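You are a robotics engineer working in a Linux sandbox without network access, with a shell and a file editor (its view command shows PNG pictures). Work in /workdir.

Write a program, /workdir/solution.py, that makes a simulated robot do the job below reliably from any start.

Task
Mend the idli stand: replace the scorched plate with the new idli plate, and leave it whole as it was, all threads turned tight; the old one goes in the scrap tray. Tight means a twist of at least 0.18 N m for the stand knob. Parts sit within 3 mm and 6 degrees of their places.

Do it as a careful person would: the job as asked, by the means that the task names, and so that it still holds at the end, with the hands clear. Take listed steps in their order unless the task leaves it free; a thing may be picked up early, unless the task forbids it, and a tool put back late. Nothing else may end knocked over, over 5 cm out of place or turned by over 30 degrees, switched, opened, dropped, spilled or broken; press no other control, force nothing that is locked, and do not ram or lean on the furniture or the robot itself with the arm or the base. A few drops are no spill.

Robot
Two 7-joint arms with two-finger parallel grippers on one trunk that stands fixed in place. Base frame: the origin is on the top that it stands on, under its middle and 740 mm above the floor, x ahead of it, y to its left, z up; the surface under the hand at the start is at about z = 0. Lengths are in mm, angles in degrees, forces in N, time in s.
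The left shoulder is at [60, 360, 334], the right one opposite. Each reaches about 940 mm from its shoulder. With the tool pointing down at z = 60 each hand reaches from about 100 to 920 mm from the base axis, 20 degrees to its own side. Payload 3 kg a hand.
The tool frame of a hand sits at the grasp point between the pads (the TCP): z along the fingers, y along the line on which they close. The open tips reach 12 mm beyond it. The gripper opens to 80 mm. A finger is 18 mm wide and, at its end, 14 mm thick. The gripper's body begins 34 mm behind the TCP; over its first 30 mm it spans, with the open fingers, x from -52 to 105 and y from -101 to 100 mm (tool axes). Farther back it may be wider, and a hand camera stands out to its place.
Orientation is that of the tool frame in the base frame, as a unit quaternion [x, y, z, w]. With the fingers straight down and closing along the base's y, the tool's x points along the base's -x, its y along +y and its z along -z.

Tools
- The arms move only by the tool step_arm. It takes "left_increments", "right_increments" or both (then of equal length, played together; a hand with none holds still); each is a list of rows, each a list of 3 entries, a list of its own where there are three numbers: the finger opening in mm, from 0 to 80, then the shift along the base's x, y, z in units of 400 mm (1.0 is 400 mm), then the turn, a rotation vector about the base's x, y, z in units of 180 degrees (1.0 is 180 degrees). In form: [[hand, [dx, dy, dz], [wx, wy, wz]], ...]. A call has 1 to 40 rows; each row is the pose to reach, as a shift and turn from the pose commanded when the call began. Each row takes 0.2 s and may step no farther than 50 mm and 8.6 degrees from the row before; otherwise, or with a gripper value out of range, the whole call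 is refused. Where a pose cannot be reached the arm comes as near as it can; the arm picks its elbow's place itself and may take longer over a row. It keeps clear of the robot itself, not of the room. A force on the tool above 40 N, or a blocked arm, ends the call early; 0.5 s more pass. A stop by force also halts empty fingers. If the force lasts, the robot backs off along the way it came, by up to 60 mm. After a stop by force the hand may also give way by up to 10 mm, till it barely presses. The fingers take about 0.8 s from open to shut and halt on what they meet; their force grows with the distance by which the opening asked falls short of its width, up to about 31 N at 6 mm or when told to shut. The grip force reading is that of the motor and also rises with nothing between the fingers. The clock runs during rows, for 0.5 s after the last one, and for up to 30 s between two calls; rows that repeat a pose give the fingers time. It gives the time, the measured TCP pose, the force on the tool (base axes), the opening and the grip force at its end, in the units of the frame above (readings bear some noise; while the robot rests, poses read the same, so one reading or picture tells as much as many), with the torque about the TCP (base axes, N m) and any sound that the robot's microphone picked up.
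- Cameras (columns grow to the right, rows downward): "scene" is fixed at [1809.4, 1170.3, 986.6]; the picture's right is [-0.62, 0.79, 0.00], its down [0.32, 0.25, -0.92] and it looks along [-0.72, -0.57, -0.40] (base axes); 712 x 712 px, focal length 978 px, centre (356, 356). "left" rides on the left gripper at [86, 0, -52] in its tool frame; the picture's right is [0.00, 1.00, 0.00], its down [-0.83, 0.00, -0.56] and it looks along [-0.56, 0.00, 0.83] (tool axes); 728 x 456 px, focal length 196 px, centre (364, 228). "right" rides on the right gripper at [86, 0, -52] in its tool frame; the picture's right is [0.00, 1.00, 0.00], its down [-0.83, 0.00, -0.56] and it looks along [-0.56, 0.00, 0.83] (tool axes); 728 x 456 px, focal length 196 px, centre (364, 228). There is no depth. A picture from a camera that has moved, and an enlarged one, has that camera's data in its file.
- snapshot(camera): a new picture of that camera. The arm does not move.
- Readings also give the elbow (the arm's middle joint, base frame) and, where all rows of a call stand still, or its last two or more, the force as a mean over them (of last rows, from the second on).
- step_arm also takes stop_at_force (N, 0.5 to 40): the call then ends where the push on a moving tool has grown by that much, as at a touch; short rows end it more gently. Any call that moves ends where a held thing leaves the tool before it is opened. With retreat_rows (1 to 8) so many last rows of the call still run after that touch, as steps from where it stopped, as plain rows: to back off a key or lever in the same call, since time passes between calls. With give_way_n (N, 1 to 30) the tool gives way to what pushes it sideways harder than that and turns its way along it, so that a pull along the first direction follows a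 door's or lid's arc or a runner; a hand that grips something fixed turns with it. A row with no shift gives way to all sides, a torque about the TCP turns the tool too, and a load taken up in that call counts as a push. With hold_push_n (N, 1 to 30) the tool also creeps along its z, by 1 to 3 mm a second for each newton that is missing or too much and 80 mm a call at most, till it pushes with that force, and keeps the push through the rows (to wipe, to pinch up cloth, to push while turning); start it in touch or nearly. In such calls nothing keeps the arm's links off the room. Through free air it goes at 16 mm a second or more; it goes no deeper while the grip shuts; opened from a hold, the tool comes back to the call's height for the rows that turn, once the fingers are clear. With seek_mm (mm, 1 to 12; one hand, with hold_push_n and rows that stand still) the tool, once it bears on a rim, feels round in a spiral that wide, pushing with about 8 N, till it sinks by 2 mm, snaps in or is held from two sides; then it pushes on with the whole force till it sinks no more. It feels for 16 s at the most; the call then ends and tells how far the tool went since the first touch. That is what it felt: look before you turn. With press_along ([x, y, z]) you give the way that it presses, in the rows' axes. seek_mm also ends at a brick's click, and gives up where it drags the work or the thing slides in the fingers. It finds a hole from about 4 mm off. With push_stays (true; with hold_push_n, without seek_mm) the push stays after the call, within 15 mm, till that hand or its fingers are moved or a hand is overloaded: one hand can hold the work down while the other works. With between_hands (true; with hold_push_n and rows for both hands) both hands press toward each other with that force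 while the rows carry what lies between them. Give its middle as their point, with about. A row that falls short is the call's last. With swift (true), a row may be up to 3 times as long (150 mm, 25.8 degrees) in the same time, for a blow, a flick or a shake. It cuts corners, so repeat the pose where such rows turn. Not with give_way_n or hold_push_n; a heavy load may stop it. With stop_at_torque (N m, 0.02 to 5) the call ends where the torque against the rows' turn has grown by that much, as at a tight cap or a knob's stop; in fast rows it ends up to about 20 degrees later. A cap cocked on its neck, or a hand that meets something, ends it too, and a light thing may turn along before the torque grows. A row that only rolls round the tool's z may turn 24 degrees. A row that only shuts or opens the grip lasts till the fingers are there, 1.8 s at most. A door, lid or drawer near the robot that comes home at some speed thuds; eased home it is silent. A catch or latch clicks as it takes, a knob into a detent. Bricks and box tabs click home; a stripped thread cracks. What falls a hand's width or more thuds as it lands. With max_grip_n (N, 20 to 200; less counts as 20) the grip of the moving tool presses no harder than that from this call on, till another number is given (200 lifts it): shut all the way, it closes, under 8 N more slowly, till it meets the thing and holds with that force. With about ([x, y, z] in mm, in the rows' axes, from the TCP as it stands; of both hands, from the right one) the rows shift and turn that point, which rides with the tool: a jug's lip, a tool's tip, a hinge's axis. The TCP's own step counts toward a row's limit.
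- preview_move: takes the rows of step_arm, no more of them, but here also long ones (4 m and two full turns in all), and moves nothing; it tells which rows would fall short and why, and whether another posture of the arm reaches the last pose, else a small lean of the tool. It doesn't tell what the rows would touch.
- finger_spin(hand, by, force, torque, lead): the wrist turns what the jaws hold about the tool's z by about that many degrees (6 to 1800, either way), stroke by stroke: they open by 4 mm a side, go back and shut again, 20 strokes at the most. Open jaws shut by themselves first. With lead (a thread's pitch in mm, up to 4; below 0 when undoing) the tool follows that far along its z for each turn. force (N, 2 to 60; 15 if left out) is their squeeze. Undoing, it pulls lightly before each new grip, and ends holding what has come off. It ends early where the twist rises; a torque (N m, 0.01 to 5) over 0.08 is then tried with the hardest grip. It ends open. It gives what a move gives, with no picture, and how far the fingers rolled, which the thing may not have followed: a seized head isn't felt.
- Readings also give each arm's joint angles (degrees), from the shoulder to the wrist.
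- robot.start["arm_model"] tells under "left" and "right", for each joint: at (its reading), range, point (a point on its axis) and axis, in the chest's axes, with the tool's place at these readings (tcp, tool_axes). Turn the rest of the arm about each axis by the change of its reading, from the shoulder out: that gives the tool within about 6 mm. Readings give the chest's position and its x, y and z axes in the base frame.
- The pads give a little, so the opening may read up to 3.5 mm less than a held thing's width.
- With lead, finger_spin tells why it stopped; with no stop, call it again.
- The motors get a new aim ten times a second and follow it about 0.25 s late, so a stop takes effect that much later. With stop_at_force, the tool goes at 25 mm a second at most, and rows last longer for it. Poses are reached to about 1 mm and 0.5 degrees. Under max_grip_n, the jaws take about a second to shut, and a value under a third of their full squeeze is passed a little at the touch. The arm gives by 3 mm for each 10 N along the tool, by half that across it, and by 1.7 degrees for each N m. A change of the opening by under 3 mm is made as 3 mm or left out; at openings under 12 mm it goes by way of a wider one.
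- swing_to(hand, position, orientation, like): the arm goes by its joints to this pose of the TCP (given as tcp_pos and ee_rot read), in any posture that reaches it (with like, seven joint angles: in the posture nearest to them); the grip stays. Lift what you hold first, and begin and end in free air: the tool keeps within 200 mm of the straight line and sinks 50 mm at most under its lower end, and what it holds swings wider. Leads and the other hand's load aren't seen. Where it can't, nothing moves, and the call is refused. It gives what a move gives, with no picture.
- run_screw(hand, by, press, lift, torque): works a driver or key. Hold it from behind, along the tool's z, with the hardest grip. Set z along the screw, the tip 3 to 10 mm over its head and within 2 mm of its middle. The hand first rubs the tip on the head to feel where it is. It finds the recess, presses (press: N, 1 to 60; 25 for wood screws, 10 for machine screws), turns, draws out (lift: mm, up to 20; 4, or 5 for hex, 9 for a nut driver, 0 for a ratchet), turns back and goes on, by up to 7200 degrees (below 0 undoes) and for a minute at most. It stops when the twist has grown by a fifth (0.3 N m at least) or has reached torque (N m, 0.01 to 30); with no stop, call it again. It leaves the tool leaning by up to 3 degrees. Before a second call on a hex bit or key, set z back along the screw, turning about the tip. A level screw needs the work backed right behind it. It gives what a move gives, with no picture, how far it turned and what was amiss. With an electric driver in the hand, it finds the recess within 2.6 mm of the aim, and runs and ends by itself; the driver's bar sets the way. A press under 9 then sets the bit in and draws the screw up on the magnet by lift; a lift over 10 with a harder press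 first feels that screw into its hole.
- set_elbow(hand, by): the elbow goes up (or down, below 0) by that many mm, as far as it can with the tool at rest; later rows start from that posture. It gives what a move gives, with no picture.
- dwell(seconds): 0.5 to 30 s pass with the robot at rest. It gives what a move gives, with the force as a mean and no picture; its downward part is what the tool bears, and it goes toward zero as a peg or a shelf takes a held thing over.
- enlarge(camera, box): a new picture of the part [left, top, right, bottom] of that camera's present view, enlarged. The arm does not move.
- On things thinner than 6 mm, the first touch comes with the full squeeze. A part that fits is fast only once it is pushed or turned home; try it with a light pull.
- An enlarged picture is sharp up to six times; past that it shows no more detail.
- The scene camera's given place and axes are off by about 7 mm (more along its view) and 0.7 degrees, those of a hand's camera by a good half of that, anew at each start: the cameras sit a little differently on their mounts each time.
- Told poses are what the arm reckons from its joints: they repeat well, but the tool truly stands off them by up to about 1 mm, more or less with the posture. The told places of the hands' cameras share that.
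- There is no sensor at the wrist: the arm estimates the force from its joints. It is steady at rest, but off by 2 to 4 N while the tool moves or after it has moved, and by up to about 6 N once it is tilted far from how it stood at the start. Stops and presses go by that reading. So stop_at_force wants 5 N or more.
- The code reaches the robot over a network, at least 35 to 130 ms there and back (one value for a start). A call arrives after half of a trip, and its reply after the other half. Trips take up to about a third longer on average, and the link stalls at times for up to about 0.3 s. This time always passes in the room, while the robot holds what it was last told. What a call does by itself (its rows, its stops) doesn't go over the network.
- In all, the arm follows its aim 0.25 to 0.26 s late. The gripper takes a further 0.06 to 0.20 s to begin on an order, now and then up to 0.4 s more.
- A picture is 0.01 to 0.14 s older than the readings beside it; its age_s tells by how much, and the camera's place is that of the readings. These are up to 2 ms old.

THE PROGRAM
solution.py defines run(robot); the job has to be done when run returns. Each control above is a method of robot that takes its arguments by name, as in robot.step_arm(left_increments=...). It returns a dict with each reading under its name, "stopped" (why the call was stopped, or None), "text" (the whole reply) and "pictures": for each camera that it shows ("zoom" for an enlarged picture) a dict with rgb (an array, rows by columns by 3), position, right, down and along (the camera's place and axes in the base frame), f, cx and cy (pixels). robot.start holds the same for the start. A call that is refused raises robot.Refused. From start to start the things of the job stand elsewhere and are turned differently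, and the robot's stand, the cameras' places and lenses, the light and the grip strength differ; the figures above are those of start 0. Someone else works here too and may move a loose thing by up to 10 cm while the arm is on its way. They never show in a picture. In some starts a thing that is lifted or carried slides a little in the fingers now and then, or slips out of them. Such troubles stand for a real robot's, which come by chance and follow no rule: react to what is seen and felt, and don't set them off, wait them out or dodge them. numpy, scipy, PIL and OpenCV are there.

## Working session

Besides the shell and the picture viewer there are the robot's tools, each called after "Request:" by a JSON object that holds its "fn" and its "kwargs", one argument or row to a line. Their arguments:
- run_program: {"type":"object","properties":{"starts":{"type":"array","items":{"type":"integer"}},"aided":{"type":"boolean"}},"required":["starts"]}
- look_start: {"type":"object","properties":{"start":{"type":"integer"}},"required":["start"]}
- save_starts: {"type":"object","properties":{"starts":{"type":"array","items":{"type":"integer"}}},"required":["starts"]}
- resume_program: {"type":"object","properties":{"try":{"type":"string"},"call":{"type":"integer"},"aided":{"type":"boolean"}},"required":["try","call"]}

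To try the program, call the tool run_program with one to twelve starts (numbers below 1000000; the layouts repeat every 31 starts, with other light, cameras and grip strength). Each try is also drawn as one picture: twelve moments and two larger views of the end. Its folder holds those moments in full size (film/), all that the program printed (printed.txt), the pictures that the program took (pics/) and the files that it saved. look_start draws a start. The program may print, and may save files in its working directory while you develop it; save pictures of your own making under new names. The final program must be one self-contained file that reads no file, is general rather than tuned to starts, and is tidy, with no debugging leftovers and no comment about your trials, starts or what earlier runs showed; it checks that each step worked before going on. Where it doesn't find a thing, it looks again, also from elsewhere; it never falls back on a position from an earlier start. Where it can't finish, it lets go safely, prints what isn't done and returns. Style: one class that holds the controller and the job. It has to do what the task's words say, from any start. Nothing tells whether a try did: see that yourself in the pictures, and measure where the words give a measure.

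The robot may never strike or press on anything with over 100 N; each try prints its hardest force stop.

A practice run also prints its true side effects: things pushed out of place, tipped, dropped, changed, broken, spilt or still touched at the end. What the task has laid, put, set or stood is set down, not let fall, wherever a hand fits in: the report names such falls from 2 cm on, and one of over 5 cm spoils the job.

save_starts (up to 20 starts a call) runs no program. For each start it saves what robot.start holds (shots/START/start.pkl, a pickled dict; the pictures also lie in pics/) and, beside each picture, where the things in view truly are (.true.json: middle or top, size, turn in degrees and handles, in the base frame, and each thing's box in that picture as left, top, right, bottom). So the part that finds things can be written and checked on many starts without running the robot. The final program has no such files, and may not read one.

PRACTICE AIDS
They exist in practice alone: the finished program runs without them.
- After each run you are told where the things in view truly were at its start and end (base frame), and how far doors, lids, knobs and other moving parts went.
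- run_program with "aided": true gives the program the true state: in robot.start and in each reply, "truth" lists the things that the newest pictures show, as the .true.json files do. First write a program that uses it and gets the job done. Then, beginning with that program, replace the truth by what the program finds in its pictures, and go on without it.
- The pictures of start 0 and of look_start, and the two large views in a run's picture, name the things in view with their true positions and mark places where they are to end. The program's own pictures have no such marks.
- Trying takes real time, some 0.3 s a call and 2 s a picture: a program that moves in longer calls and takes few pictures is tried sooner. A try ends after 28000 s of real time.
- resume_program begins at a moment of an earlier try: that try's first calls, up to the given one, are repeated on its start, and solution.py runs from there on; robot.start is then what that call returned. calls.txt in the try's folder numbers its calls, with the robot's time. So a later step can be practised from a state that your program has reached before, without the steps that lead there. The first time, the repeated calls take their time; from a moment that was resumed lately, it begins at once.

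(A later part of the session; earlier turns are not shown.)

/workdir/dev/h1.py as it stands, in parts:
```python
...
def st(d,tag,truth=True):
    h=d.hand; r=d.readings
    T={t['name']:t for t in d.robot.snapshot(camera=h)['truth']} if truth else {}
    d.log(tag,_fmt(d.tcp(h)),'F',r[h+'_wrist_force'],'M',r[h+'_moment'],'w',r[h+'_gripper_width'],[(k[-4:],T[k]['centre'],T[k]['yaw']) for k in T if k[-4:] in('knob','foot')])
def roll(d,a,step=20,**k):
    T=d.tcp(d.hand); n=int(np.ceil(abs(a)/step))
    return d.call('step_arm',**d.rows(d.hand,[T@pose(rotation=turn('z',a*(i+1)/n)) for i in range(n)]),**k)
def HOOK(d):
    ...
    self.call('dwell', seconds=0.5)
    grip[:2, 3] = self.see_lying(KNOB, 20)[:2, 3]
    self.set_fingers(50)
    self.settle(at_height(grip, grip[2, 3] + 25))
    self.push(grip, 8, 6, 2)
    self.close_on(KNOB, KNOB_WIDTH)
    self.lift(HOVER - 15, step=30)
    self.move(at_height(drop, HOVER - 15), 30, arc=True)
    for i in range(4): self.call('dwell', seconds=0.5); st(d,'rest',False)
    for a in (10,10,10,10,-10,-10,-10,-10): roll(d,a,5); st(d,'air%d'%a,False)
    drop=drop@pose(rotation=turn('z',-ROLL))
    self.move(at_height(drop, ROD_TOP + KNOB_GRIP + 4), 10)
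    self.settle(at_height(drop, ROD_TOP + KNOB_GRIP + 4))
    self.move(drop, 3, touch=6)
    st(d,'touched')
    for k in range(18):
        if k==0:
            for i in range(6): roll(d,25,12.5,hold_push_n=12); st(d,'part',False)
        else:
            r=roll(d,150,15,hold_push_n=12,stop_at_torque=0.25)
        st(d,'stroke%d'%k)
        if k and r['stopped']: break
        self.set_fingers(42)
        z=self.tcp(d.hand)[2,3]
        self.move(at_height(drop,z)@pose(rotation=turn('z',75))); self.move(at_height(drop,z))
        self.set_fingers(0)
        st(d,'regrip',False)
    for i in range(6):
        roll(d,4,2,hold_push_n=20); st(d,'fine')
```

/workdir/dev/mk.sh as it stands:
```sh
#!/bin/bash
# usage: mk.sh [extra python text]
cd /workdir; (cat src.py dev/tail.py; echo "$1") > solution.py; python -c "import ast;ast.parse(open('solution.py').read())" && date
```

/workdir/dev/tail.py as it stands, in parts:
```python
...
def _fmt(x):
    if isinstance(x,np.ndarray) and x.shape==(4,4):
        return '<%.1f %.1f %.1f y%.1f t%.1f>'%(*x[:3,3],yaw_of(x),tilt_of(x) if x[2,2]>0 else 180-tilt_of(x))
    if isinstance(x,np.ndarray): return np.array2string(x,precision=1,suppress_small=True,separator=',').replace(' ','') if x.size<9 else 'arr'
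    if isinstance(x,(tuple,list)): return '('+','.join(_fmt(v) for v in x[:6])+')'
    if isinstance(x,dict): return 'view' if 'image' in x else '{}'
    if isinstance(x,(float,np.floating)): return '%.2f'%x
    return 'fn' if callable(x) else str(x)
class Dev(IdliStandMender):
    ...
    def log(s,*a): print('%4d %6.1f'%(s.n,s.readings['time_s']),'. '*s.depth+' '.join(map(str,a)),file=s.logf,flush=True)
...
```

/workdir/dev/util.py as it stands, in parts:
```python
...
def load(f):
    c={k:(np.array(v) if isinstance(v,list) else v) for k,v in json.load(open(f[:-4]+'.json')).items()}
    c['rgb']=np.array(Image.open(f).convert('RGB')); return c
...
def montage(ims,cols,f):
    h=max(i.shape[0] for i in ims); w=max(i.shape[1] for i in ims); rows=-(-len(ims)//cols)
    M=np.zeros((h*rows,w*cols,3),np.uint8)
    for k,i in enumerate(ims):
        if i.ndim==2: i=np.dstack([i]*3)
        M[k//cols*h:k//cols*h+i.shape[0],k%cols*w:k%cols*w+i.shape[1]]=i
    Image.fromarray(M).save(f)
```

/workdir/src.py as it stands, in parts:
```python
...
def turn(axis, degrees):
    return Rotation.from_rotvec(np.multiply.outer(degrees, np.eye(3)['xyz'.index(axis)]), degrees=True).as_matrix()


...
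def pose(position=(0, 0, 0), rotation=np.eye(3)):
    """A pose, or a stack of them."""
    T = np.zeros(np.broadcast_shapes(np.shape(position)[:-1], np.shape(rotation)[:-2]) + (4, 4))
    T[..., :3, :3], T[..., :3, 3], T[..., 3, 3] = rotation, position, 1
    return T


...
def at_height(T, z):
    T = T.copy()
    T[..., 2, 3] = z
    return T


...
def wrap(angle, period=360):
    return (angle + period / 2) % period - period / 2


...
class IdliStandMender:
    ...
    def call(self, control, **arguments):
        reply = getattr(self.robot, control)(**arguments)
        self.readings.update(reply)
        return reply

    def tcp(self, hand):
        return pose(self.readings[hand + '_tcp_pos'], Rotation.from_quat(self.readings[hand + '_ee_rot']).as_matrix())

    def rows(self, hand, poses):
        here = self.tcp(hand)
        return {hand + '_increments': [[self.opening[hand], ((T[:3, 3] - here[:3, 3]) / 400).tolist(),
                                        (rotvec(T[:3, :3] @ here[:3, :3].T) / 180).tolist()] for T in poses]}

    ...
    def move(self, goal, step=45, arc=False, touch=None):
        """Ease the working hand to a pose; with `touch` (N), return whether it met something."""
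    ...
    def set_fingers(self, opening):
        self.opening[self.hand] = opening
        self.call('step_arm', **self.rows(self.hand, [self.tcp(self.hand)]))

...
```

View /workdir/runs/018_start3/film.png

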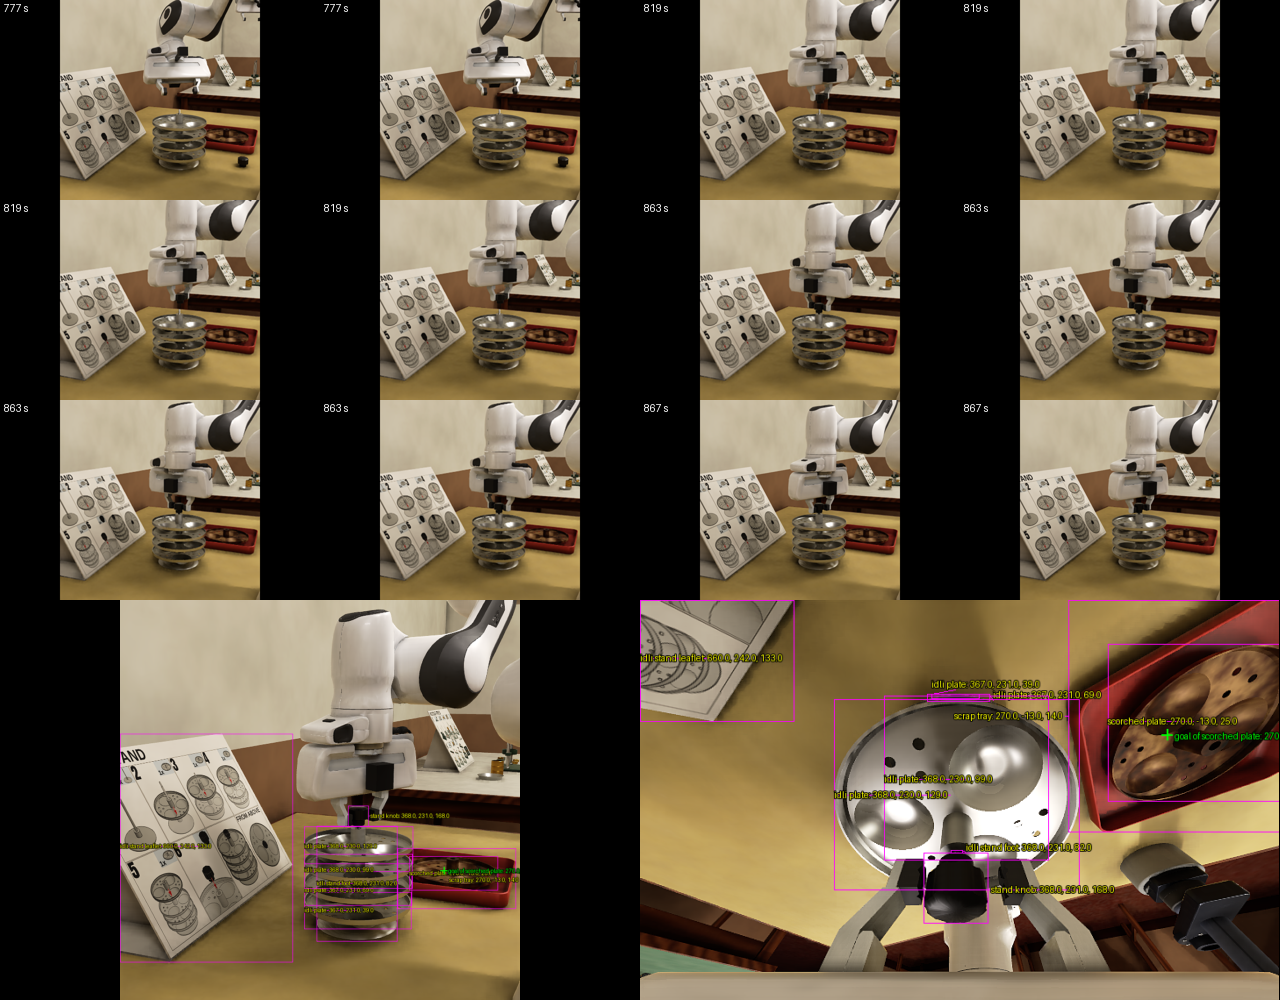

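View /tmp/m.png

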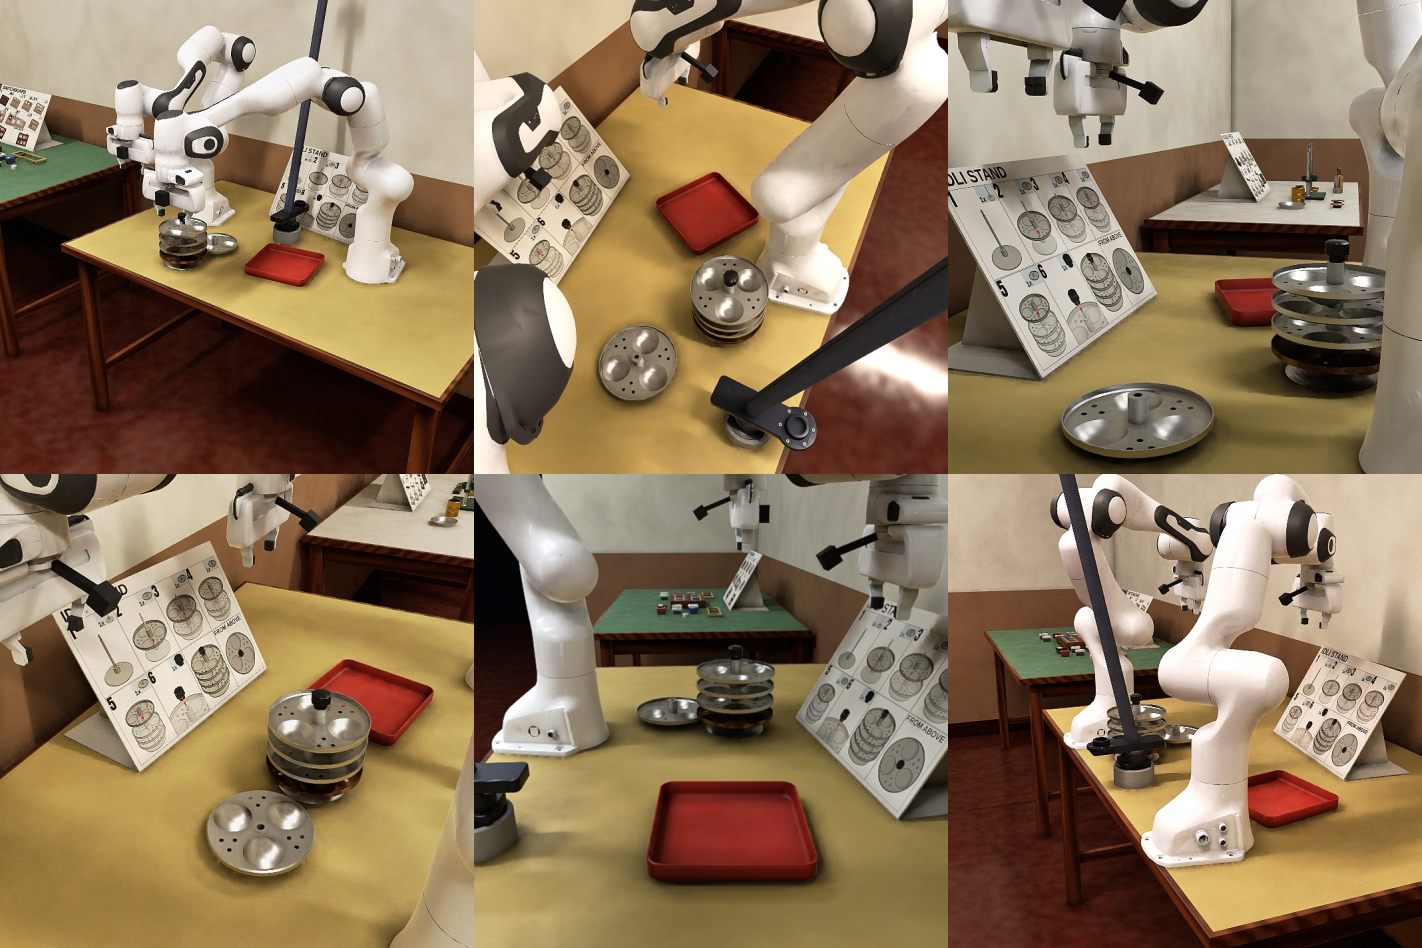

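```bash
cd /workdir && python - <<'E'
s=open('dev/h1.py').read()
a=s.index("    for i in range(4): self.call('dwell'"); b=s.index("    drop=drop@pose")
s=s[:a]+s[b:]
a=s.index("    for k in range(18)")
s=s[:a]+'''    for k in range(18):
        r=roll(d,150,15,hold_push_n=15,**({'stop_at_torque':0.25} if k else {}))
        st(d,'stroke%d'%k)
        if k<2: d.log(r['text'].replace('\\n',' | ')[-700:])
        if k and r['stopped']: break
        self.set_fingers(42)
        if k<3: st(d,'open',False)
        roll(d,-150,22)
        if k<3: st(d,'back',False)
        self.set_fingers(0)
        st(d,'regrip',False)
    for i in range(8):
        roll(d,4,2,hold_push_n=25); st(d,'fine')
'''
open('dev/h1.py','w').write(s)
E
dev/mk.sh "$(cat dev/h1.py)"
```

```text
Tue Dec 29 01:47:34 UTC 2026
```

Request:
{"fn": "resume_program", "kwargs": {
  "try": "016_start3",
  "call": 373,
  "aided": true
}}

```text
start 3: the program ran to its end; ended at 873 s after 76 calls; force stops 0; side effects: is plate3 is still touched; is knob is still touched; picture: runs/019_start3/film.png
truly, at the start (base frame, mm): idli stand foot middle [369.0, 232.0, 82.0], turned -36.0 degrees; idli plate middle [245.0, 368.0, 21.0], turned -78.0 degrees; idli plate middle [369.0, 232.0, 69.0], turned 24.0 degrees; idli plate middle [368.0, 232.0, 99.0], turned -36.0 degrees; idli plate middle [369.0, 232.0, 129.0], turned 24.0 degrees; stand knob middle [369.0, 232.0, 163.0], turned -36.0 degrees; scorched plate middle [369.0, 232.0, 39.0], turned -36.0 degrees; scrap top [270.0, -13.0, 4.0], turned -89.0 degrees; idli stand leaflet middle [660.0, 242.0, 133.0], turned -85.0 degrees; scrap tray middle [270.0, -13.0, 14.0], turned -89.0 degrees
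truly, at the end (base frame, mm): idli stand foot middle [369.0, 232.0, 82.0], turned -29.0 degrees; idli plate middle [368.0, 232.0, 39.0], turned -30.0 degrees; idli plate middle [368.0, 231.0, 69.0], turned 30.0 degrees; idli plate middle [368.0, 231.0, 99.0], turned -31.0 degrees; idli plate middle [369.0, 232.0, 129.0], turned -19.0 degrees; stand knob middle [369.0, 232.0, 167.0], turned 154.0 degrees; scorched plate middle [270.0, -13.0, 25.0], turned -14.0 degrees; scrap top [270.0, -13.0, 4.0], turned -89.0 degrees; idli stand leaflet middle [660.0, 242.0, 133.0], turned -85.0 degrees; scrap tray middle [270.0, -13.0, 14.0], turned -89.0 degrees
```

```bash
cd /workdir; cut -c1-800 runs/019_start3/log.txt | grep -v PREVIEW | tail -n +5 | sed 's/\.0\b//g'
```

```text
 410  827.2 STOP step_arm right [366.9, 230, 188.3] F [0, 1.8, 0.1] M [0.09, 0.19, -0.04] w 27.4 stopped in row 5 (right hand): the force on the tool changed by as much as was asked; the commanded pose now l {}
 411  828.8 touched <366.9 230 188.3 y-135 t0.3> F [0, 1.8, 0.1] M [0.09, 0.19, -0.04] w 27.4 [('foot', [366, 230, 82], -25), ('knob', [366, 229, 169], 45)]
 413  831.6 stroke0 <365.6 229.2 187.6 y75.3 t0.7> F [-4.3, -6.4, 13.5] M [0.22, 0.21, 0.14] w 27.4 [('foot', [366, 231, 82], -26), ('knob', [366, 231, 169], -105)]
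 413  831.6 , 0.4] | left_moment: [0.3, -0.1, -0.01] | left_gripper_width: 80.1 | left_gripper_force: 0 | left_joint angles: [-57.8, -21.5, -1.7, 116.6, -0.7, 84.9, 0.5] | left_elbow: [37, 327.8, 658] | right_tcp_pos: [365.6, 229.2, 187.6] | right_ee_rot: [-0.611, 0.792, 0.002, 0.006] | right_wrist_force: [-4.3, -6.4, 13.5] | right_moment: [0.22, 0.21, 0.14] | right_gripper_width: 27.4 | right_gripper_force: 36.8 | right_joint angles: [72.5, 29.1, -11.2, 100.5, 7, 50.4, -17] | right_elbow: [143, -151.1, 571.1] | right joints allow a turn about the tool's z of: [160, -220] | chest position: [-0.2, -0.1, 334.1] | chest axes: [[1, 0, 0.0002], [0, 1, 0.0001], [-0.0002, -0.0001, 1]]
 414  833.2 open <365.4 229 187.3 y75.2 t0.6> F [0.4, -1.2, 0.5] M [0.23, 0.15, 0.1] w 42.3 []
 415  835.2 back <366.5 229.2 181 y-134.5 t0.9> F [-0.3, -2.2, -0.4] M [0.18, 0.1, 0.01] w 42.3 []
 416  836.2 regrip <365.3 229.9 180.8 y-134.8 t0.9> F [-1.2, 0, -0.7] M [0.25, 0.23, 0.16] w 28.2 []
 418  838.9 stroke1 <366.3 230.8 180.4 y75.5 t1.2> F [-3, -3.3, 16.2] M [-0.08, 0.6, -0.06] w 28.1 [('foot', [366, 231, 82], -26), ('knob', [366, 231, 168], 109)]
 418  838.9 , 0.6] | left_moment: [0.34, -0.1, -0.01] | left_gripper_width: 80.1 | left_gripper_force: 0 | left_joint angles: [-57.8, -21.5, -1.7, 116.6, -0.7, 84.9, 0.5] | left_elbow: [37, 327.8, 658] | right_tcp_pos: [366.3, 230.8, 180.4] | right_ee_rot: [-0.612, 0.791, 0.002, 0.01] | right_wrist_force: [-3, -3.3, 16.2] | right_moment: [-0.08, 0.6, -0.06] | right_gripper_width: 28.1 | right_gripper_force: 37.4 | right_joint angles: [69.3, 29.5, -7.5, 100.7, 4.6, 49, -15.7] | right_elbow: [149.8, -151.8, 569.1] | right joints allow a turn about the tool's z of: [160, -220] | chest position: [-0.1, -0.1, 334.1] | chest axes: [[1, 0, 0.0002], [0, 1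, 0.0001], [-0.0002, -0.0001, 1]]
 419  840.5 open <366.3 230.6 180.3 y75.5 t1.1> F [0, -1.7, 2.6] M [0.12, 0.25, -0.04] w 42 []
 420  842.5 back <366.2 228.6 172.4 y-134.1 t1.4> F [0.8, -0.8, 1.5] M [0.14, 0.22, -0.11] w 42 []
 421  844.2 regrip <365.6 229 172.7 y-134.7 t1.4> F [-1.7, 0.7, 0.9] M [-0.02, 0.21, -0.06] w 29.6 []
 423  848 stroke2 <368.5 232.3 172.1 y75.2 t1.9> F [-0.2, 4.8, 14] M [-0.09, -0.1, -0.19] w 29.6 [('foot', [368, 231, 82], -28), ('knob', [368, 231, 168], -41)]
 424  850.1 open <368.7 232.4 171.8 y75 t1.5> F [-0.9, -1.8, 1.2] M [-0.02, 0.02, -0.2] w 42.3 []
 425  852.1 back <366.9 229.4 163.4 y-134.3 t1.6> F [-1.2, -1, 1.3] M [0.32, 0.04, -0.03] w 42.3 []
 426  853.8 regrip <366.7 229.2 162.9 y-134.6 t1.6> F [-0.6, -0.5, 1.1] M [0.28, 0.17, 0.01] w 29.9 []
 428  856.8 stroke3 <368.6 232.4 161.9 y75.3 t2.1> F [2.3, 3.6, 14.3] M [-0.36, -0.09, -0.06] w 29.9 [('foot', [368, 230, 82], -28), ('knob', [368, 230, 167], 170)]
 431  861.7 regrip <366.7 229.6 153.2 y-134.6 t2.2> F [1.1, -0.8, 0.5] M [-0.06, 0.26, -0.2] w 21.2 []
 432  861.7 STOP step_arm right [368.2, 230.8, 151.2] F [0.1, -1, 2.6] M [0.01, 0.1, -0.12] w 20.1 stopped in row 4 (right hand): the torque grew by the amount asked; the commanded pose is now the measured one {}
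 433  863 stroke4 <368.2 230.8 151.2 y-167.5 t2.1> F [0.1, -1, 2.6] M [0.01, 0.1, -0.12] w 20.1 [('foot', [368, 230, 82], -28), ('knob', [368, 230, 167], 170)]
 435  864.2 fine <368.9 231.3 151.1 y-171.6 t2.3> F [-5.1, -8.3, 20.9] M [-0.12, 0.11, -0.01] w 20.1 [('foot', [368, 231, 82], -29), ('knob', [368, 231, 167], 170)]
 437  865.3 fine <368.8 231.9 149.2 y-175.5 t2.4> F [-0.2, -7.5, 21.6] M [-0.28, 0.4, 0.13] w 20.2 [('foot', [368, 231, 82], -29), ('knob', [368, 231, 167], 169)]
 439  866.5 fine <369.2 231.6 147.7 y-179.4 t2.5> F [-1.7, -3.9, 21.4] M [-0.16, 0.33, -0.04] w 20.2 [('foot', [368, 231, 82], -29), ('knob', [368, 231, 167], 169)]
 441  867.6 fine <369.3 231.4 146.7 y176.2 t2.3> F [-3.9, -8, 24.7] M [-0.16, 0.31, 0.09] w 20.1 [('foot', [368, 232, 82], -29), ('knob', [368, 232, 167], 167)]
 443  868.8 fine <369.4 231.4 146.6 y172.3 t2.2> F [-2.9, -9.7, 23.1] M [-0.01, 0.29, 0.14] w 20.2 [('foot', [368, 232, 82], -29), ('knob', [368, 232, 167], 164)]
 445  870.1 fine <369.4 231.4 146.6 y168.8 t2.3> F [-4.2, -9.1, 24.5] M [-0.18, 0.18, 0.31] w 20.2 [('foot', [369, 232, 82], -29), ('knob', [369, 232, 167], 161)]
 447  871.3 fine <369.5 231.5 146.6 y164.6 t2.2> F [-4, -9.1, 25.1] M [-0.14, 0.19, 0.14] w 20.2 [('foot', [369, 232, 82], -29), ('knob', [369, 232, 167], 157)]
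 449  872.5 fine <369.5 231.6 146.6 y160.7 t2.3> F [-3.1, -8.6, 22.8] M [-0.19, 0.27, 0.02] w 20.2 [('foot', [369, 232, 82], -29), ('knob', [369, 232, 167], 154)]
```

```bash
cd /workdir && python - <<'E'
s=open('dev/h1.py').read()
a=s.index("    for k in range(18)")
s=s[:a]+'''    home=at_height(drop,173)
    for k in range(18):
        r=roll(d,150,15,hold_push_n=15,**({'stop_at_torque':0.25} if k else {}))
        st(d,'stroke%d'%k)
        if k and r['stopped']: break
        self.set_fingers(42)
        T=d.tcp(d.hand)
        d.call('step_arm',**d.rows(d.hand,[at_height(home,180)@pose(rotation=turn('z',150*(1-i/7))) for i in range(1,8)]))
        st(d,'back',False)
        self.move(home)
        self.set_fingers(0)
        st(d,'regrip',False)
    for i in range(14):
        roll(d,4,2,hold_push_n=25); st(d,'fine')
'''
open('dev/h1.py','w').write(s)
E
dev/mk.sh "$(cat dev/h1.py)"
```

```text
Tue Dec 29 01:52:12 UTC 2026
```

Request:
{"fn": "resume_program", "kwargs": {
  "try": "016_start3",
  "call": 373,
  "aided": true
}}

```text
start 3: the program ran to its end; ended at 834 s after 42 calls; force stops 0; side effects: none; picture: runs/020_start3/film.png
truly, at the start (base frame, mm): idli stand foot middle [369.0, 232.0, 82.0], turned -36.0 degrees; idli plate middle [245.0, 368.0, 21.0], turned -78.0 degrees; idli plate middle [369.0, 232.0, 69.0], turned 24.0 degrees; idli plate middle [368.0, 232.0, 99.0], turned -36.0 degrees; idli plate middle [369.0, 232.0, 129.0], turned 24.0 degrees; stand knob middle [369.0, 232.0, 163.0], turned -36.0 degrees; scorched plate middle [369.0, 232.0, 39.0], turned -36.0 degrees; scrap top [270.0, -13.0, 4.0], turned -89.0 degrees; idli stand leaflet middle [660.0, 242.0, 133.0], turned -85.0 degrees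; scrap tray middle [270.0, -13.0, 14.0], turned -89.0 degrees
truly, at the end (base frame, mm): idli stand foot middle [367.0, 232.0, 82.0], turned -29.0 degrees; idli plate middle [367.0, 231.0, 39.0], turned -29.0 degrees; idli plate middle [367.0, 231.0, 69.0], turned 31.0 degrees; idli plate middle [367.0, 231.0, 99.0], turned -29.0 degrees; idli plate middle [366.0, 231.0, 129.0], turned 31.0 degrees; stand knob middle [367.0, 232.0, 169.0], turned -105.0 degrees; scorched plate middle [270.0, -13.0, 25.0], turned -14.0 degrees; scrap top [270.0, -13.0, 4.0], turned -89.0 degrees; idli stand leaflet middle [660.0, 242.0, 133.0], turned -85.0 degrees; scrap tray middle [270.0, -13.0, 14.0], turned -89.0 degrees
FAILED
```

```bash
cd /workdir; cut -c1-800 runs/020_start3/log.txt | grep -v PREVIEW | tail -n +5 | sed 's/\.0\b//g;s/, /,/g' | awk '!/back|regrip/ || NR<14'
```

```text
 410  827.4 STOP step_arm right [366.2,229.3,186.9] F [-0.2,-1.2,0.4] M [0.1,0.16,-0.05] w 28.1 stopped in row 5 (right hand): the force on the tool changed by as much as was asked; the commanded pose now l {}
 411  829 touched <366.2 229.3 186.9 y-135.2 t0.2> F [-0.2,-1.2,0.4] M [0.1,0.16,-0.05] w 28.1 [('foot',[366,231,82],-26),('knob',[365,229,177],45)]
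 413  831.8 stroke0 <366.7 230.7 178 y74.8 t0.5> F [-2.1,-3,12.7] M [0.03,-0.28,-0.01] w 28.1 [('foot',[367,232,82],-29),('knob',[367,232,169],-105)]
 415  833.4 REFUSED step_arm row 1 steps farther than a row can; nothing moved
 415  833.4  HOOK
    d.call('step_arm',**d.rows(d.hand,[at_height(home,180)@pose(rotation=turn('z',150*(1-i/7))) for i in range(1,8)]))
    ~~~~~~^^^^^^^^^^^^^^^^^^^^^^^^^^^^^^^^^^^^^^^^^^^^^^^^^^^^^^^^^^^^^^^^^^^^^^^^^^^^^^^^^^^^^^^^^^^^^^^^^^^^^^^^^^^^
  File "solution.py",line 143,in call
    reply = getattr(self.robot,control)(**arguments)
  File "solution.py",line 1059,in f
    try: r=getattr(robot,name)(**k)
           ~~~~~~~~~~~~~~~~~~~^^^^^
    return self._answer()
           ~~~~~~~~~~~~^^
Refused: row 1 steps farther than a row can; nothing moved

 415  833.4 time_s: 833.4 | left_tcp_pos: [280.2,739.9,500] | left_ee_rot: [-0.499,0.866,-0.001,0.001] | left_wrist_force: [1.3,0.2,-0.5] | left_mean force: [1.23,0.2,-0.51] | left_moment: [0.3,-0.05,-0.03] | left_gripper_width: 80.1 | left_gripper_force: 0.2 | left_joint angles: [-57.5,-21.5,-2.1,116.5,-0.5,85,0.6] | left_elbow: [37,328.8,658] | right_tcp_pos: [366.6,230.7,177.9] | right_ee_rot: [-0.607,0.795,0.003,0.003] | right_wrist_force: [-1,-1.5,0.4] | right_mean force: [-1.05,-1.55,0.65] | right_moment: [0.1,-0.07,-0.03] | right_gripper_width: 42.2 | right_gripper_force: 0.1 | right_joint angles: [72.5,30.3,-11.2,100.1,7.6,49.9,-16.8] | right_elbow: [144,-146.1,566.1] | right joints allow a turn about the tool's z of: [160,-220
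```

```bash
cd /workdir && python - <<'E'
s=open('dev/h1.py').read()
s=s.replace("d.call('step_arm',**d.rows(d.hand,[at_height(home,180)@pose(rotation=turn('z',150*(1-i/7))) for i in range(1,8)]))","roll(d,-150,22)")
open('dev/h1.py','w').write(s)
E
dev/mk.sh "$(cat dev/h1.py)"
```

```text
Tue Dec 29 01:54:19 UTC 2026
```

Request:
{"fn": "resume_program", "kwargs": {
  "try": "016_start3",
  "call": 373,
  "aided": true
}}

```text
start 3: the program ran to its end; ended at 860 s after 75 calls; force stops 0; side effects: is knob is still touched; picture: runs/021_start3/film.png
truly, at the start (base frame, mm): idli stand foot middle [369.0, 232.0, 82.0], turned -36.0 degrees; idli plate middle [245.0, 368.0, 21.0], turned -78.0 degrees; idli plate middle [369.0, 232.0, 69.0], turned 24.0 degrees; idli plate middle [368.0, 232.0, 99.0], turned -36.0 degrees; idli plate middle [369.0, 232.0, 129.0], turned 24.0 degrees; stand knob middle [369.0, 232.0, 163.0], turned -36.0 degrees; scorched plate middle [369.0, 232.0, 39.0], turned -36.0 degrees; scrap top [270.0, -13.0, 4.0], turned -89.0 degrees; idli stand leaflet middle [660.0, 242.0, 133.0], turned -85.0 degrees; scrap tray middle [270.0, -13.0, 14.0], turned -89.0 degrees
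truly, at the end (base frame, mm): idli stand foot middle [367.0, 232.0, 82.0], turned -26.0 degrees; idli plate middle [367.0, 232.0, 39.0], turned -26.0 degrees; idli plate middle [367.0, 231.0, 69.0], turned 34.0 degrees; idli plate middle [367.0, 231.0, 99.0], turned -26.0 degrees; idli plate middle [367.0, 231.0, 129.0], turned 34.0 degrees; stand knob middle [367.0, 232.0, 168.0], turned 18.0 degrees; scorched plate middle [270.0, -13.0, 25.0], turned -14.0 degrees; scrap top [270.0, -13.0, 4.0], turned -89.0 degrees; idli stand leaflet middle [660.0, 242.0, 133.0], turned -85.0 degrees; scrap tray middle [270.0, -13.0, 14.0], turned -89.0 degrees
```

```bash
cd /workdir; cut -c1-300 runs/021_start3/log.txt | grep -v PREVIEW | tail -n +5 | sed 's/\.0\b//g;s/, /,/g' | awk '!/back|regrip/ || NR<14'
```

```text
 405  822.4 STOP step_arm right [366.6,229.8,184.8] F [1,-1.8,0.3] M [0.26,0.33,-0.16] w 28.6 stopped in row 6 (right hand): the force on the tool changed by as much as was asked; the commanded pose now l {}
 406  824.2 touched <366.6 229.8 184.8 y-135.1 t0.1> F [1,-1.8,0.3] M [0.26,0.33,-0.16] w 28.6 [('foot',[366,231,82],-26),('knob',[366,229,177],45)]
 408  827 stroke0 <365.6 230.2 176 y75 t0.2> F [-5.7,-8.2,15.7] M [0.11,-0.02,0.02] w 28.6 [('foot',[366,232,82],-26),('knob',[366,232,169],-105)]
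 410  831.2 back <366.6 230.2 169.8 y-134.5 t0.1> F [-0.2,-0.2,-0.5] M [0.08,0.12,-0.21] w 41.5 []
 412  833.1 regrip <366.3 229.9 172.9 y-135.5 t0> F [-0.5,-0.6,-0.6] M [0.26,0.08,-0.06] w 29.1 []
 414  836.1 stroke1 <366.9 231 172.2 y74.5 t0.2> F [-0.3,-1.5,15.4] M [-0.17,0.16,-0.18] w 29.1 [('foot',[367,230,82],-26),('knob',[367,230,168],106)]
 416  839.7 back <366.7 229.4 164.7 y-135 t0.2> F [0.6,-2.4,2.2] M [0.06,0.26,-0.13] w 42.2 []
 418  841.6 regrip <366.6 230.2 172.8 y-135.5 t0.1> F [1,-1.5,0.8] M [0.11,0.43,-0.31] w 29.8 []
 419  841.6 STOP step_arm right [366.4,230.5,172.7] F [-1,-1.3,0.6] M [-0.1,-0.06,-0.16] w 29.8 stopped in row 3 (right hand): the torque grew by the amount asked; the commanded pose is now the measured one {}
 420  843.1 stroke2 <366.4 230.5 172.7 y-169.3 t0.2> F [-1,-1.3,0.6] M [-0.1,-0.06,-0.16] w 29.8 [('foot',[367,230,82],-26),('knob',[367,230,168],73)]
 422  844.2 fine <366.5 230.8 172.7 y-173.2 t0.3> F [-6.2,-10.4,20.7] M [-0.19,0.14,-0.24] w 29.8 [('foot',[367,231,82],-26),('knob',[367,231,168],69)]
 424  845.4 fine <366.5 231 172.6 y-177.4 t0.5> F [-6.7,-10.3,23.7] M [-0.01,0.22,0.07] w 29.8 [('foot',[367,231,82],-26),('knob',[367,231,168],65)]
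 426  846.5 fine <366.6 231.4 172.6 y179 t0.5> F [-7.4,-9.7,23.2] M [-0.08,0.02,-0.22] w 29.8 [('foot',[367,231,82],-26),('knob',[367,231,168],61)]
 428  847.7 fine <366.6 231.5 172.5 y174.6 t0.6> F [-5.9,-7.7,25.9] M [-0.04,-0.13,-0.02] w 29.8 [('foot',[367,231,82],-26),('knob',[367,231,168],57)]
 430  848.9 fine <366.5 231.7 172.5 y171.1 t0.6> F [-3.9,-7.9,24.6] M [-0.15,0.1,0.05] w 29.8 [('foot',[367,232,82],-26),('knob',[367,232,168],53)]
 432  850 fine <366.5 231.9 172.4 y166.8 t0.6> F [-2.7,-8.3,25.3] M [-0.24,0.02,-0.07] w 29.8 [('foot',[367,232,82],-26),('knob',[367,232,168],49)]
 434  851.2 fine <366.6 232 172.4 y163 t0.5> F [-4.1,-7.6,25.7] M [0.05,-0.03,0.01] w 29.8 [('foot',[367,232,82],-26),('knob',[367,232,168],45)]
 436  852.3 fine <366.7 232.1 172.4 y158.8 t0.5> F [-4.4,-6.7,23.2] M [0.21,-0.04,-0.06] w 29.8 [('foot',[367,232,82],-26),('knob',[367,232,168],41)]
 438  853.5 fine <366.7 232.1 172.4 y155 t0.6> F [-4.5,-7.3,26.3] M [-0.05,-0.01,-0.08] w 29.6 [('foot',[367,232,82],-26),('knob',[367,232,168],38)]
 440  854.7 fine <366.8 232.2 172.4 y150.9 t0.6> F [-3.3,-6.2,23.6] M [0.06,-0.17,0] w 29.6 [('foot',[367,232,82],-26),('knob',[367,232,168],34)]
 442  856 fine <366.8 232.2 172.4 y146.9 t0.6> F [-3.6,-4.2,24.7] M [0,-0.11,-0.18] w 29.6 [('foot',[367,232,82],-26),('knob',[367,232,168],30)]
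 444  857.2 fine <366.9 232.3 172.3 y142.8 t0.7> F [-4.6,-4.4,25.1] M [-0.09,-0.08,-0.19] w 29.6 [('foot',[367,232,82],-26),('knob',[367,232,168],26)]
 446  858.3 fine <367 232.5 172.3 y138.9 t0.6> F [-5.3,-5.9,24.7] M [0.36,0.06,-0.14] w 29.6 [('foot',[367,232,82],-26),('knob',[367,232,168],22)]
 448  859.5 fine <367 232.4 172.3 y134.7 t0.8> F [-1.8,-2.1,22.6] M [-0.04,-0.01,0.09] w 29.6 [('foot',[367,232,82],-26),('knob',[367,232,168],18)]
```

```bash
cd /workdir && python - <<'E'
s=open('dev/h1.py').read()
a=s.index("    home=at_height")
s=s[:a]+'''    home=at_height(drop,173)
    def rel():
        T={t['name'][-4:]:t for t in d.robot.snapshot(camera=d.hand)['truth']}
        return T['knob']['yaw']-T['foot']['yaw'],T['foot']['yaw'],T['knob']['centre'][2]
    def regrip(back):
        self.set_fingers(42); roll(d,-back,22); self.move(home); self.set_fingers(0)
    last,_,_=rel(); total=0
    for k in range(18):
        a=150 if total<1900 else 50
        r=roll(d,a,15,hold_push_n=15)
        now,foot,z=rel(); total+=(last-now+20)%360-20; last=now
        d.log('stroke',k,'total',total,'rel',wrap(now),'foot',foot,'z',z,'Mz',r[d.hand+'_moment'][2],'w',r[d.hand+'_gripper_width'])
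        regrip(a)
        if total>2050 or foot<-40: break
    for F in (8,8,8,8,12,16,20,25,30):
        out=[]
        for i in range(7):
            r=roll(d,6,3,hold_push_n=F); 
            now,foot,z=rel(); out.append((int(wrap(now)),int(foot),r[d.hand+'_moment'][2]))
        d.log(F,out,'mean %.2f'%np.mean([o[2] for o in out]),z,_fmt(d.tcp(d.hand)),r[d.hand+'_gripper_width'])
        regrip(42)
'''
open('dev/h1.py','w').write(s)
E
dev/mk.sh "$(cat dev/h1.py)"
```

```text
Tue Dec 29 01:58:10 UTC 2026
```

Request:
{"fn": "resume_program", "kwargs": {
  "try": "016_start3",
  "call": 373,
  "aided": true
}}

```text
start 3: the program ran to its end; ended at 1079 s after 297 calls; force stops 0; side effects: is knob is still touched; picture: runs/022_start3/film.png
truly, at the start (base frame, mm): idli stand foot middle [369.0, 232.0, 82.0], turned -36.0 degrees; idli plate middle [245.0, 368.0, 21.0], turned -78.0 degrees; idli plate middle [369.0, 232.0, 69.0], turned 24.0 degrees; idli plate middle [368.0, 232.0, 99.0], turned -36.0 degrees; idli plate middle [369.0, 232.0, 129.0], turned 24.0 degrees; stand knob middle [369.0, 232.0, 163.0], turned -36.0 degrees; scorched plate middle [369.0, 232.0, 39.0], turned -36.0 degrees; scrap top [270.0, -13.0, 4.0], turned -89.0 degrees; idli stand leaflet middle [660.0, 242.0, 133.0], turned -85.0 degrees; scrap tray middle [270.0, -13.0, 14.0], turned -89.0 degrees
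truly, at the end (base frame, mm): idli stand foot middle [372.0, 234.0, 82.0], turned -108.0 degrees; idli plate middle [372.0, 234.0, 39.0], turned -108.0 degrees; idli plate middle [371.0, 234.0, 69.0], turned -48.0 degrees; idli plate middle [371.0, 234.0, 99.0], turned -108.0 degrees; idli plate middle [371.0, 234.0, 129.0], turned -48.0 degrees; stand knob middle [372.0, 234.0, 163.0], turned -161.0 degrees; scorched plate middle [270.0, -13.0, 25.0], turned -14.0 degrees; scrap top [270.0, -13.0, 4.0], turned -89.0 degrees; idli stand leaflet middle [660.0, 242.0, 133.0], turned -85.0 degrees; scrap tray middle [270.0, -13.0, 14.0], turned -89.0 degrees
```

```bash
cd /workdir; cut -c1-300 runs/022_start3/log.txt | grep -v PREVIEW | tail -n +5 | sed 's/\.0\b//g;s/, /,/g'
```

```text
 410  827.4 STOP step_arm right [367.1,229.8,185] F [-0.5,-1.3,0.4] M [0.19,0.16,-0.09] w 28.2 stopped in row 6 (right hand): the force on the tool changed by as much as was asked; the commanded pose now l {}
 411  829.1 touched <367.1 229.8 185 y-134.7 t0.5> F [-0.5,-1.3,0.4] M [0.19,0.16,-0.09] w 28.2 [('foot',[366,231,82],-26),('knob',[366,229,177],45)]
 414  832 stroke 0 total 146 rel -75 foot -30 z 169 Mz 0.05 w 28.2
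 420  840.6 stroke 1 total 293 rel 138 foot -31 z 168 Mz -0.26 w 28.9
 426  849.5 stroke 2 total 442 rel -11 foot -31 z 168 Mz -0.1 w 29.6
 432  858.2 stroke 3 total 592 rel -161 foot -31 z 167 Mz -0.27 w 29.9
 438  867 stroke 4 total 742 rel 49 foot -31 z 167 Mz -0.16 w 29.9
 444  875.3 stroke 5 total 892 rel -101 foot -31 z 167 Mz 0.02 w 29.6
 450  884.2 stroke 6 total 1043 rel 108 foot -31 z 166 Mz -0.07 w 28.9
 456  892.5 stroke 7 total 1193 rel -42 foot -31 z 166 Mz -0.08 w 28.9
 462  901.5 stroke 8 total 1342 rel 169 foot -31 z 165 Mz -0.03 w 29.6
 468  910 stroke 9 total 1492 rel 19 foot -31 z 165 Mz -0.07 w 29.2
 474  918.9 stroke 10 total 1641 rel -130 foot -32 z 165 Mz -0.16 w 29.9
 480  927.2 stroke 11 total 1792 rel 79 foot -32 z 164 Mz -0.05 w 28.7
 486  935.6 stroke 12 total 1942 rel -71 foot -32 z 164 Mz -0.1 w 28.1
 492  943 stroke 13 total 1990 rel -119 foot -32 z 164 Mz -0.28 w 28.1
 498  950 stroke 14 total 2039 rel -168 foot -33 z 163 Mz -0.18 w 29.2
 504  957.6 stroke 15 total 2090 rel 141 foot -33 z 163 Mz -0.11 w 28.4
 522  970.7 8 [(135,-33,-0.21),(129,-33,-0.19),(123,-33,-0.05),(118,-33,-0.3),(112,-33,-0.12),(106,-33,-0.21),(100,-33,-0.18)] mean -0.18 163 <366.5 231.2 172.4 y-177.1 t0.5> 28.7
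 540  983.2 8 [(94,-33,-0.09),(88,-33,-0.15),(82,-33,-0.07),(76,-33,-0.19),(70,-33,-0.13),(65,-33,-0.02),(59,-33,-0.06)] mean -0.10 163 <366.3 231.3 172.9 y-177.7 t0.3> 29.1
 558  996.5 8 [(53,-33,0.04),(47,-33,-0.1),(41,-33,-0.15),(35,-33,0.05),(32,-33,-0.09),(26,-33,-0.11),(20,-33,-0.03)] mean -0.06 163 <366.8 231.4 172.4 y-177.1 t0.3> 29.2
 576 1009.5 8 [(15,-33,-0.28),(8,-33,-0.04),(3,-33,0.12),(-3,-33,0.11),(-9,-33,0.16),(-14,-34,0.19),(-18,-35,0.29)] mean 0.08 163 <367.3 230.9 172.3 y-176.6 t0.2> 29.2
 594 1022.9 12 [(-20,-38,0.12),(-25,-39,0.25),(-25,-40,0.27),(-26,-40,0.04),(-26,-40,0.2),(-25,-41,0.08),(-26,-44,0.25)] mean 0.17 163 <366.7 231.4 170.4 y-176.7 t0.2> 28.1
 612 1035.5 16 [(-26,-44,-0.04),(-29,-45,0.37),(-32,-48,0.47),(-34,-51,0.41),(-36,-55,0.32),(-36,-61,0.29),(-36,-66,0.37)] mean 0.31 163 <369.1 230.8 171.4 y-176.4 t0.5> 28.1
 630 1048.4 20 [(-36,-68,0.36),(-38,-71,0.35),(-39,-75,0.31),(-41,-77,0.23),(-42,-78,0.43),(-42,-81,0.51),(-42,-82,0.45)] mean 0.38 163 <368 232.5 170.5 y-176.3 t0.5> 29.2
 648 1061.3 25 [(-42,-85,0.09),(-43,-85,0.4),(-43,-85,0.29),(-43,-85,0.11),(-43,-86,0.69),(-45,-89,0.71),(-46,-93,0.71)] mean 0.43 163 <368.2 232.4 170.5 y-176 t0.2> 28.2
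 666 1074.1 30 [(-46,-95,0.2),(-46,-96,0.49),(-51,-97,0.59),(-52,-101,0.78),(-52,-103,0.79),(-52,-104,0.61),(-53,-108,0.31)] mean 0.54 163 <367.7 234.7 170.2 y-176.7 t1.8> 29.4
```

```bash
cd /workdir && python - <<'E'
import sys; sys.path.insert(0,'dev')
from util import *
montage([load('runs/017_start3/pics/'+f)['rgb'] for f in ('432_zoom.png','443_zoom.png','453_zoom.png','459_zoom.png')],2,'/tmp/m.png')
E
```

```text
(no output)
```

View /tmp/m.png

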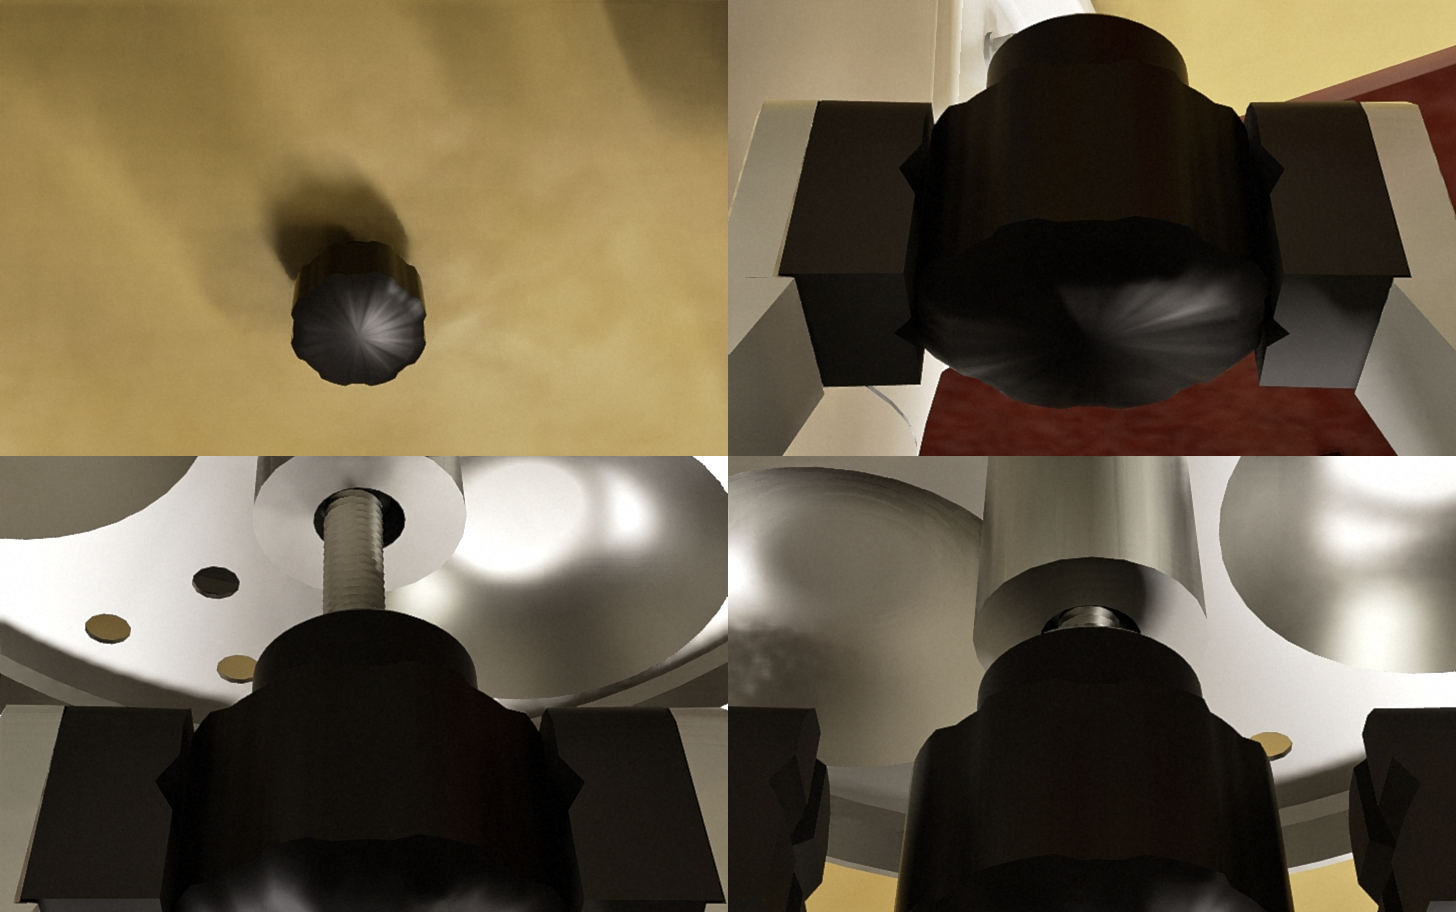

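```bash
cd /workdir && python - <<'E'
import json
for s in range(31):
    T={}
    items=[]
    for c in ('scene','left','right'):
        d=json.load(open('shots/%d/pics/000_%s.true.json'%(s,c)))
        d=d if isinstance(d,list) else d.get('things',d)
        for t in d:
            T[(t['name'],tuple(t.get('centre') or t.get('top') or ()))]=t
    foot=[t for t in T.values() if 'foot' in t['name']]
    if not foot: print(s,'nofoot'); continue
    f=foot[0]
    out=[]
    for t in sorted(T.values(),key=lambda t:(t.get('centre') or [0,0,0])[2]):
        if ('plate' in t['name'] or 'knob' in t['name']) and abs(t['centre'][0]-f['centre'][0])+abs(t['centre'][1]-f['centre'][1])<12:
            out.append((int(t['centre'][2]),int((t['yaw']-f['yaw']+180)%360-180)))
    dev=[abs((y+30)%60-30) for _,y in out]
    if max(dev)>1: print(s,f['centre'],f['yaw'],out)
E
```

```text
1 [258.0, 187.0, 82.0] -145.0 [(39, 18), (69, 70), (99, 11), (129, 72), (163, 20)]
4 nofoot
8 [359.0, 176.0, 82.0] 21.0 [(39, 12), (69, 65), (99, 6), (129, 66), (163, -7)]
13 [321.0, 104.0, 82.0] -65.0 [(39, 33), (69, 83), (99, 34), (129, 94), (163, 1)]
15 [333.0, 160.0, 82.0] -129.0 [(39, -4), (69, 60), (99, 0), (129, 60), (163, 0)]
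17 [387.0, 274.0, 84.0] -87.0 [(40, 0), (70, 39), (100, -6), (130, 54), (164, 3)]
21 [358.0, 295.0, 82.0] -111.0 [(39, -15), (69, 53), (99, -7), (129, 53), (163, -1)]
```

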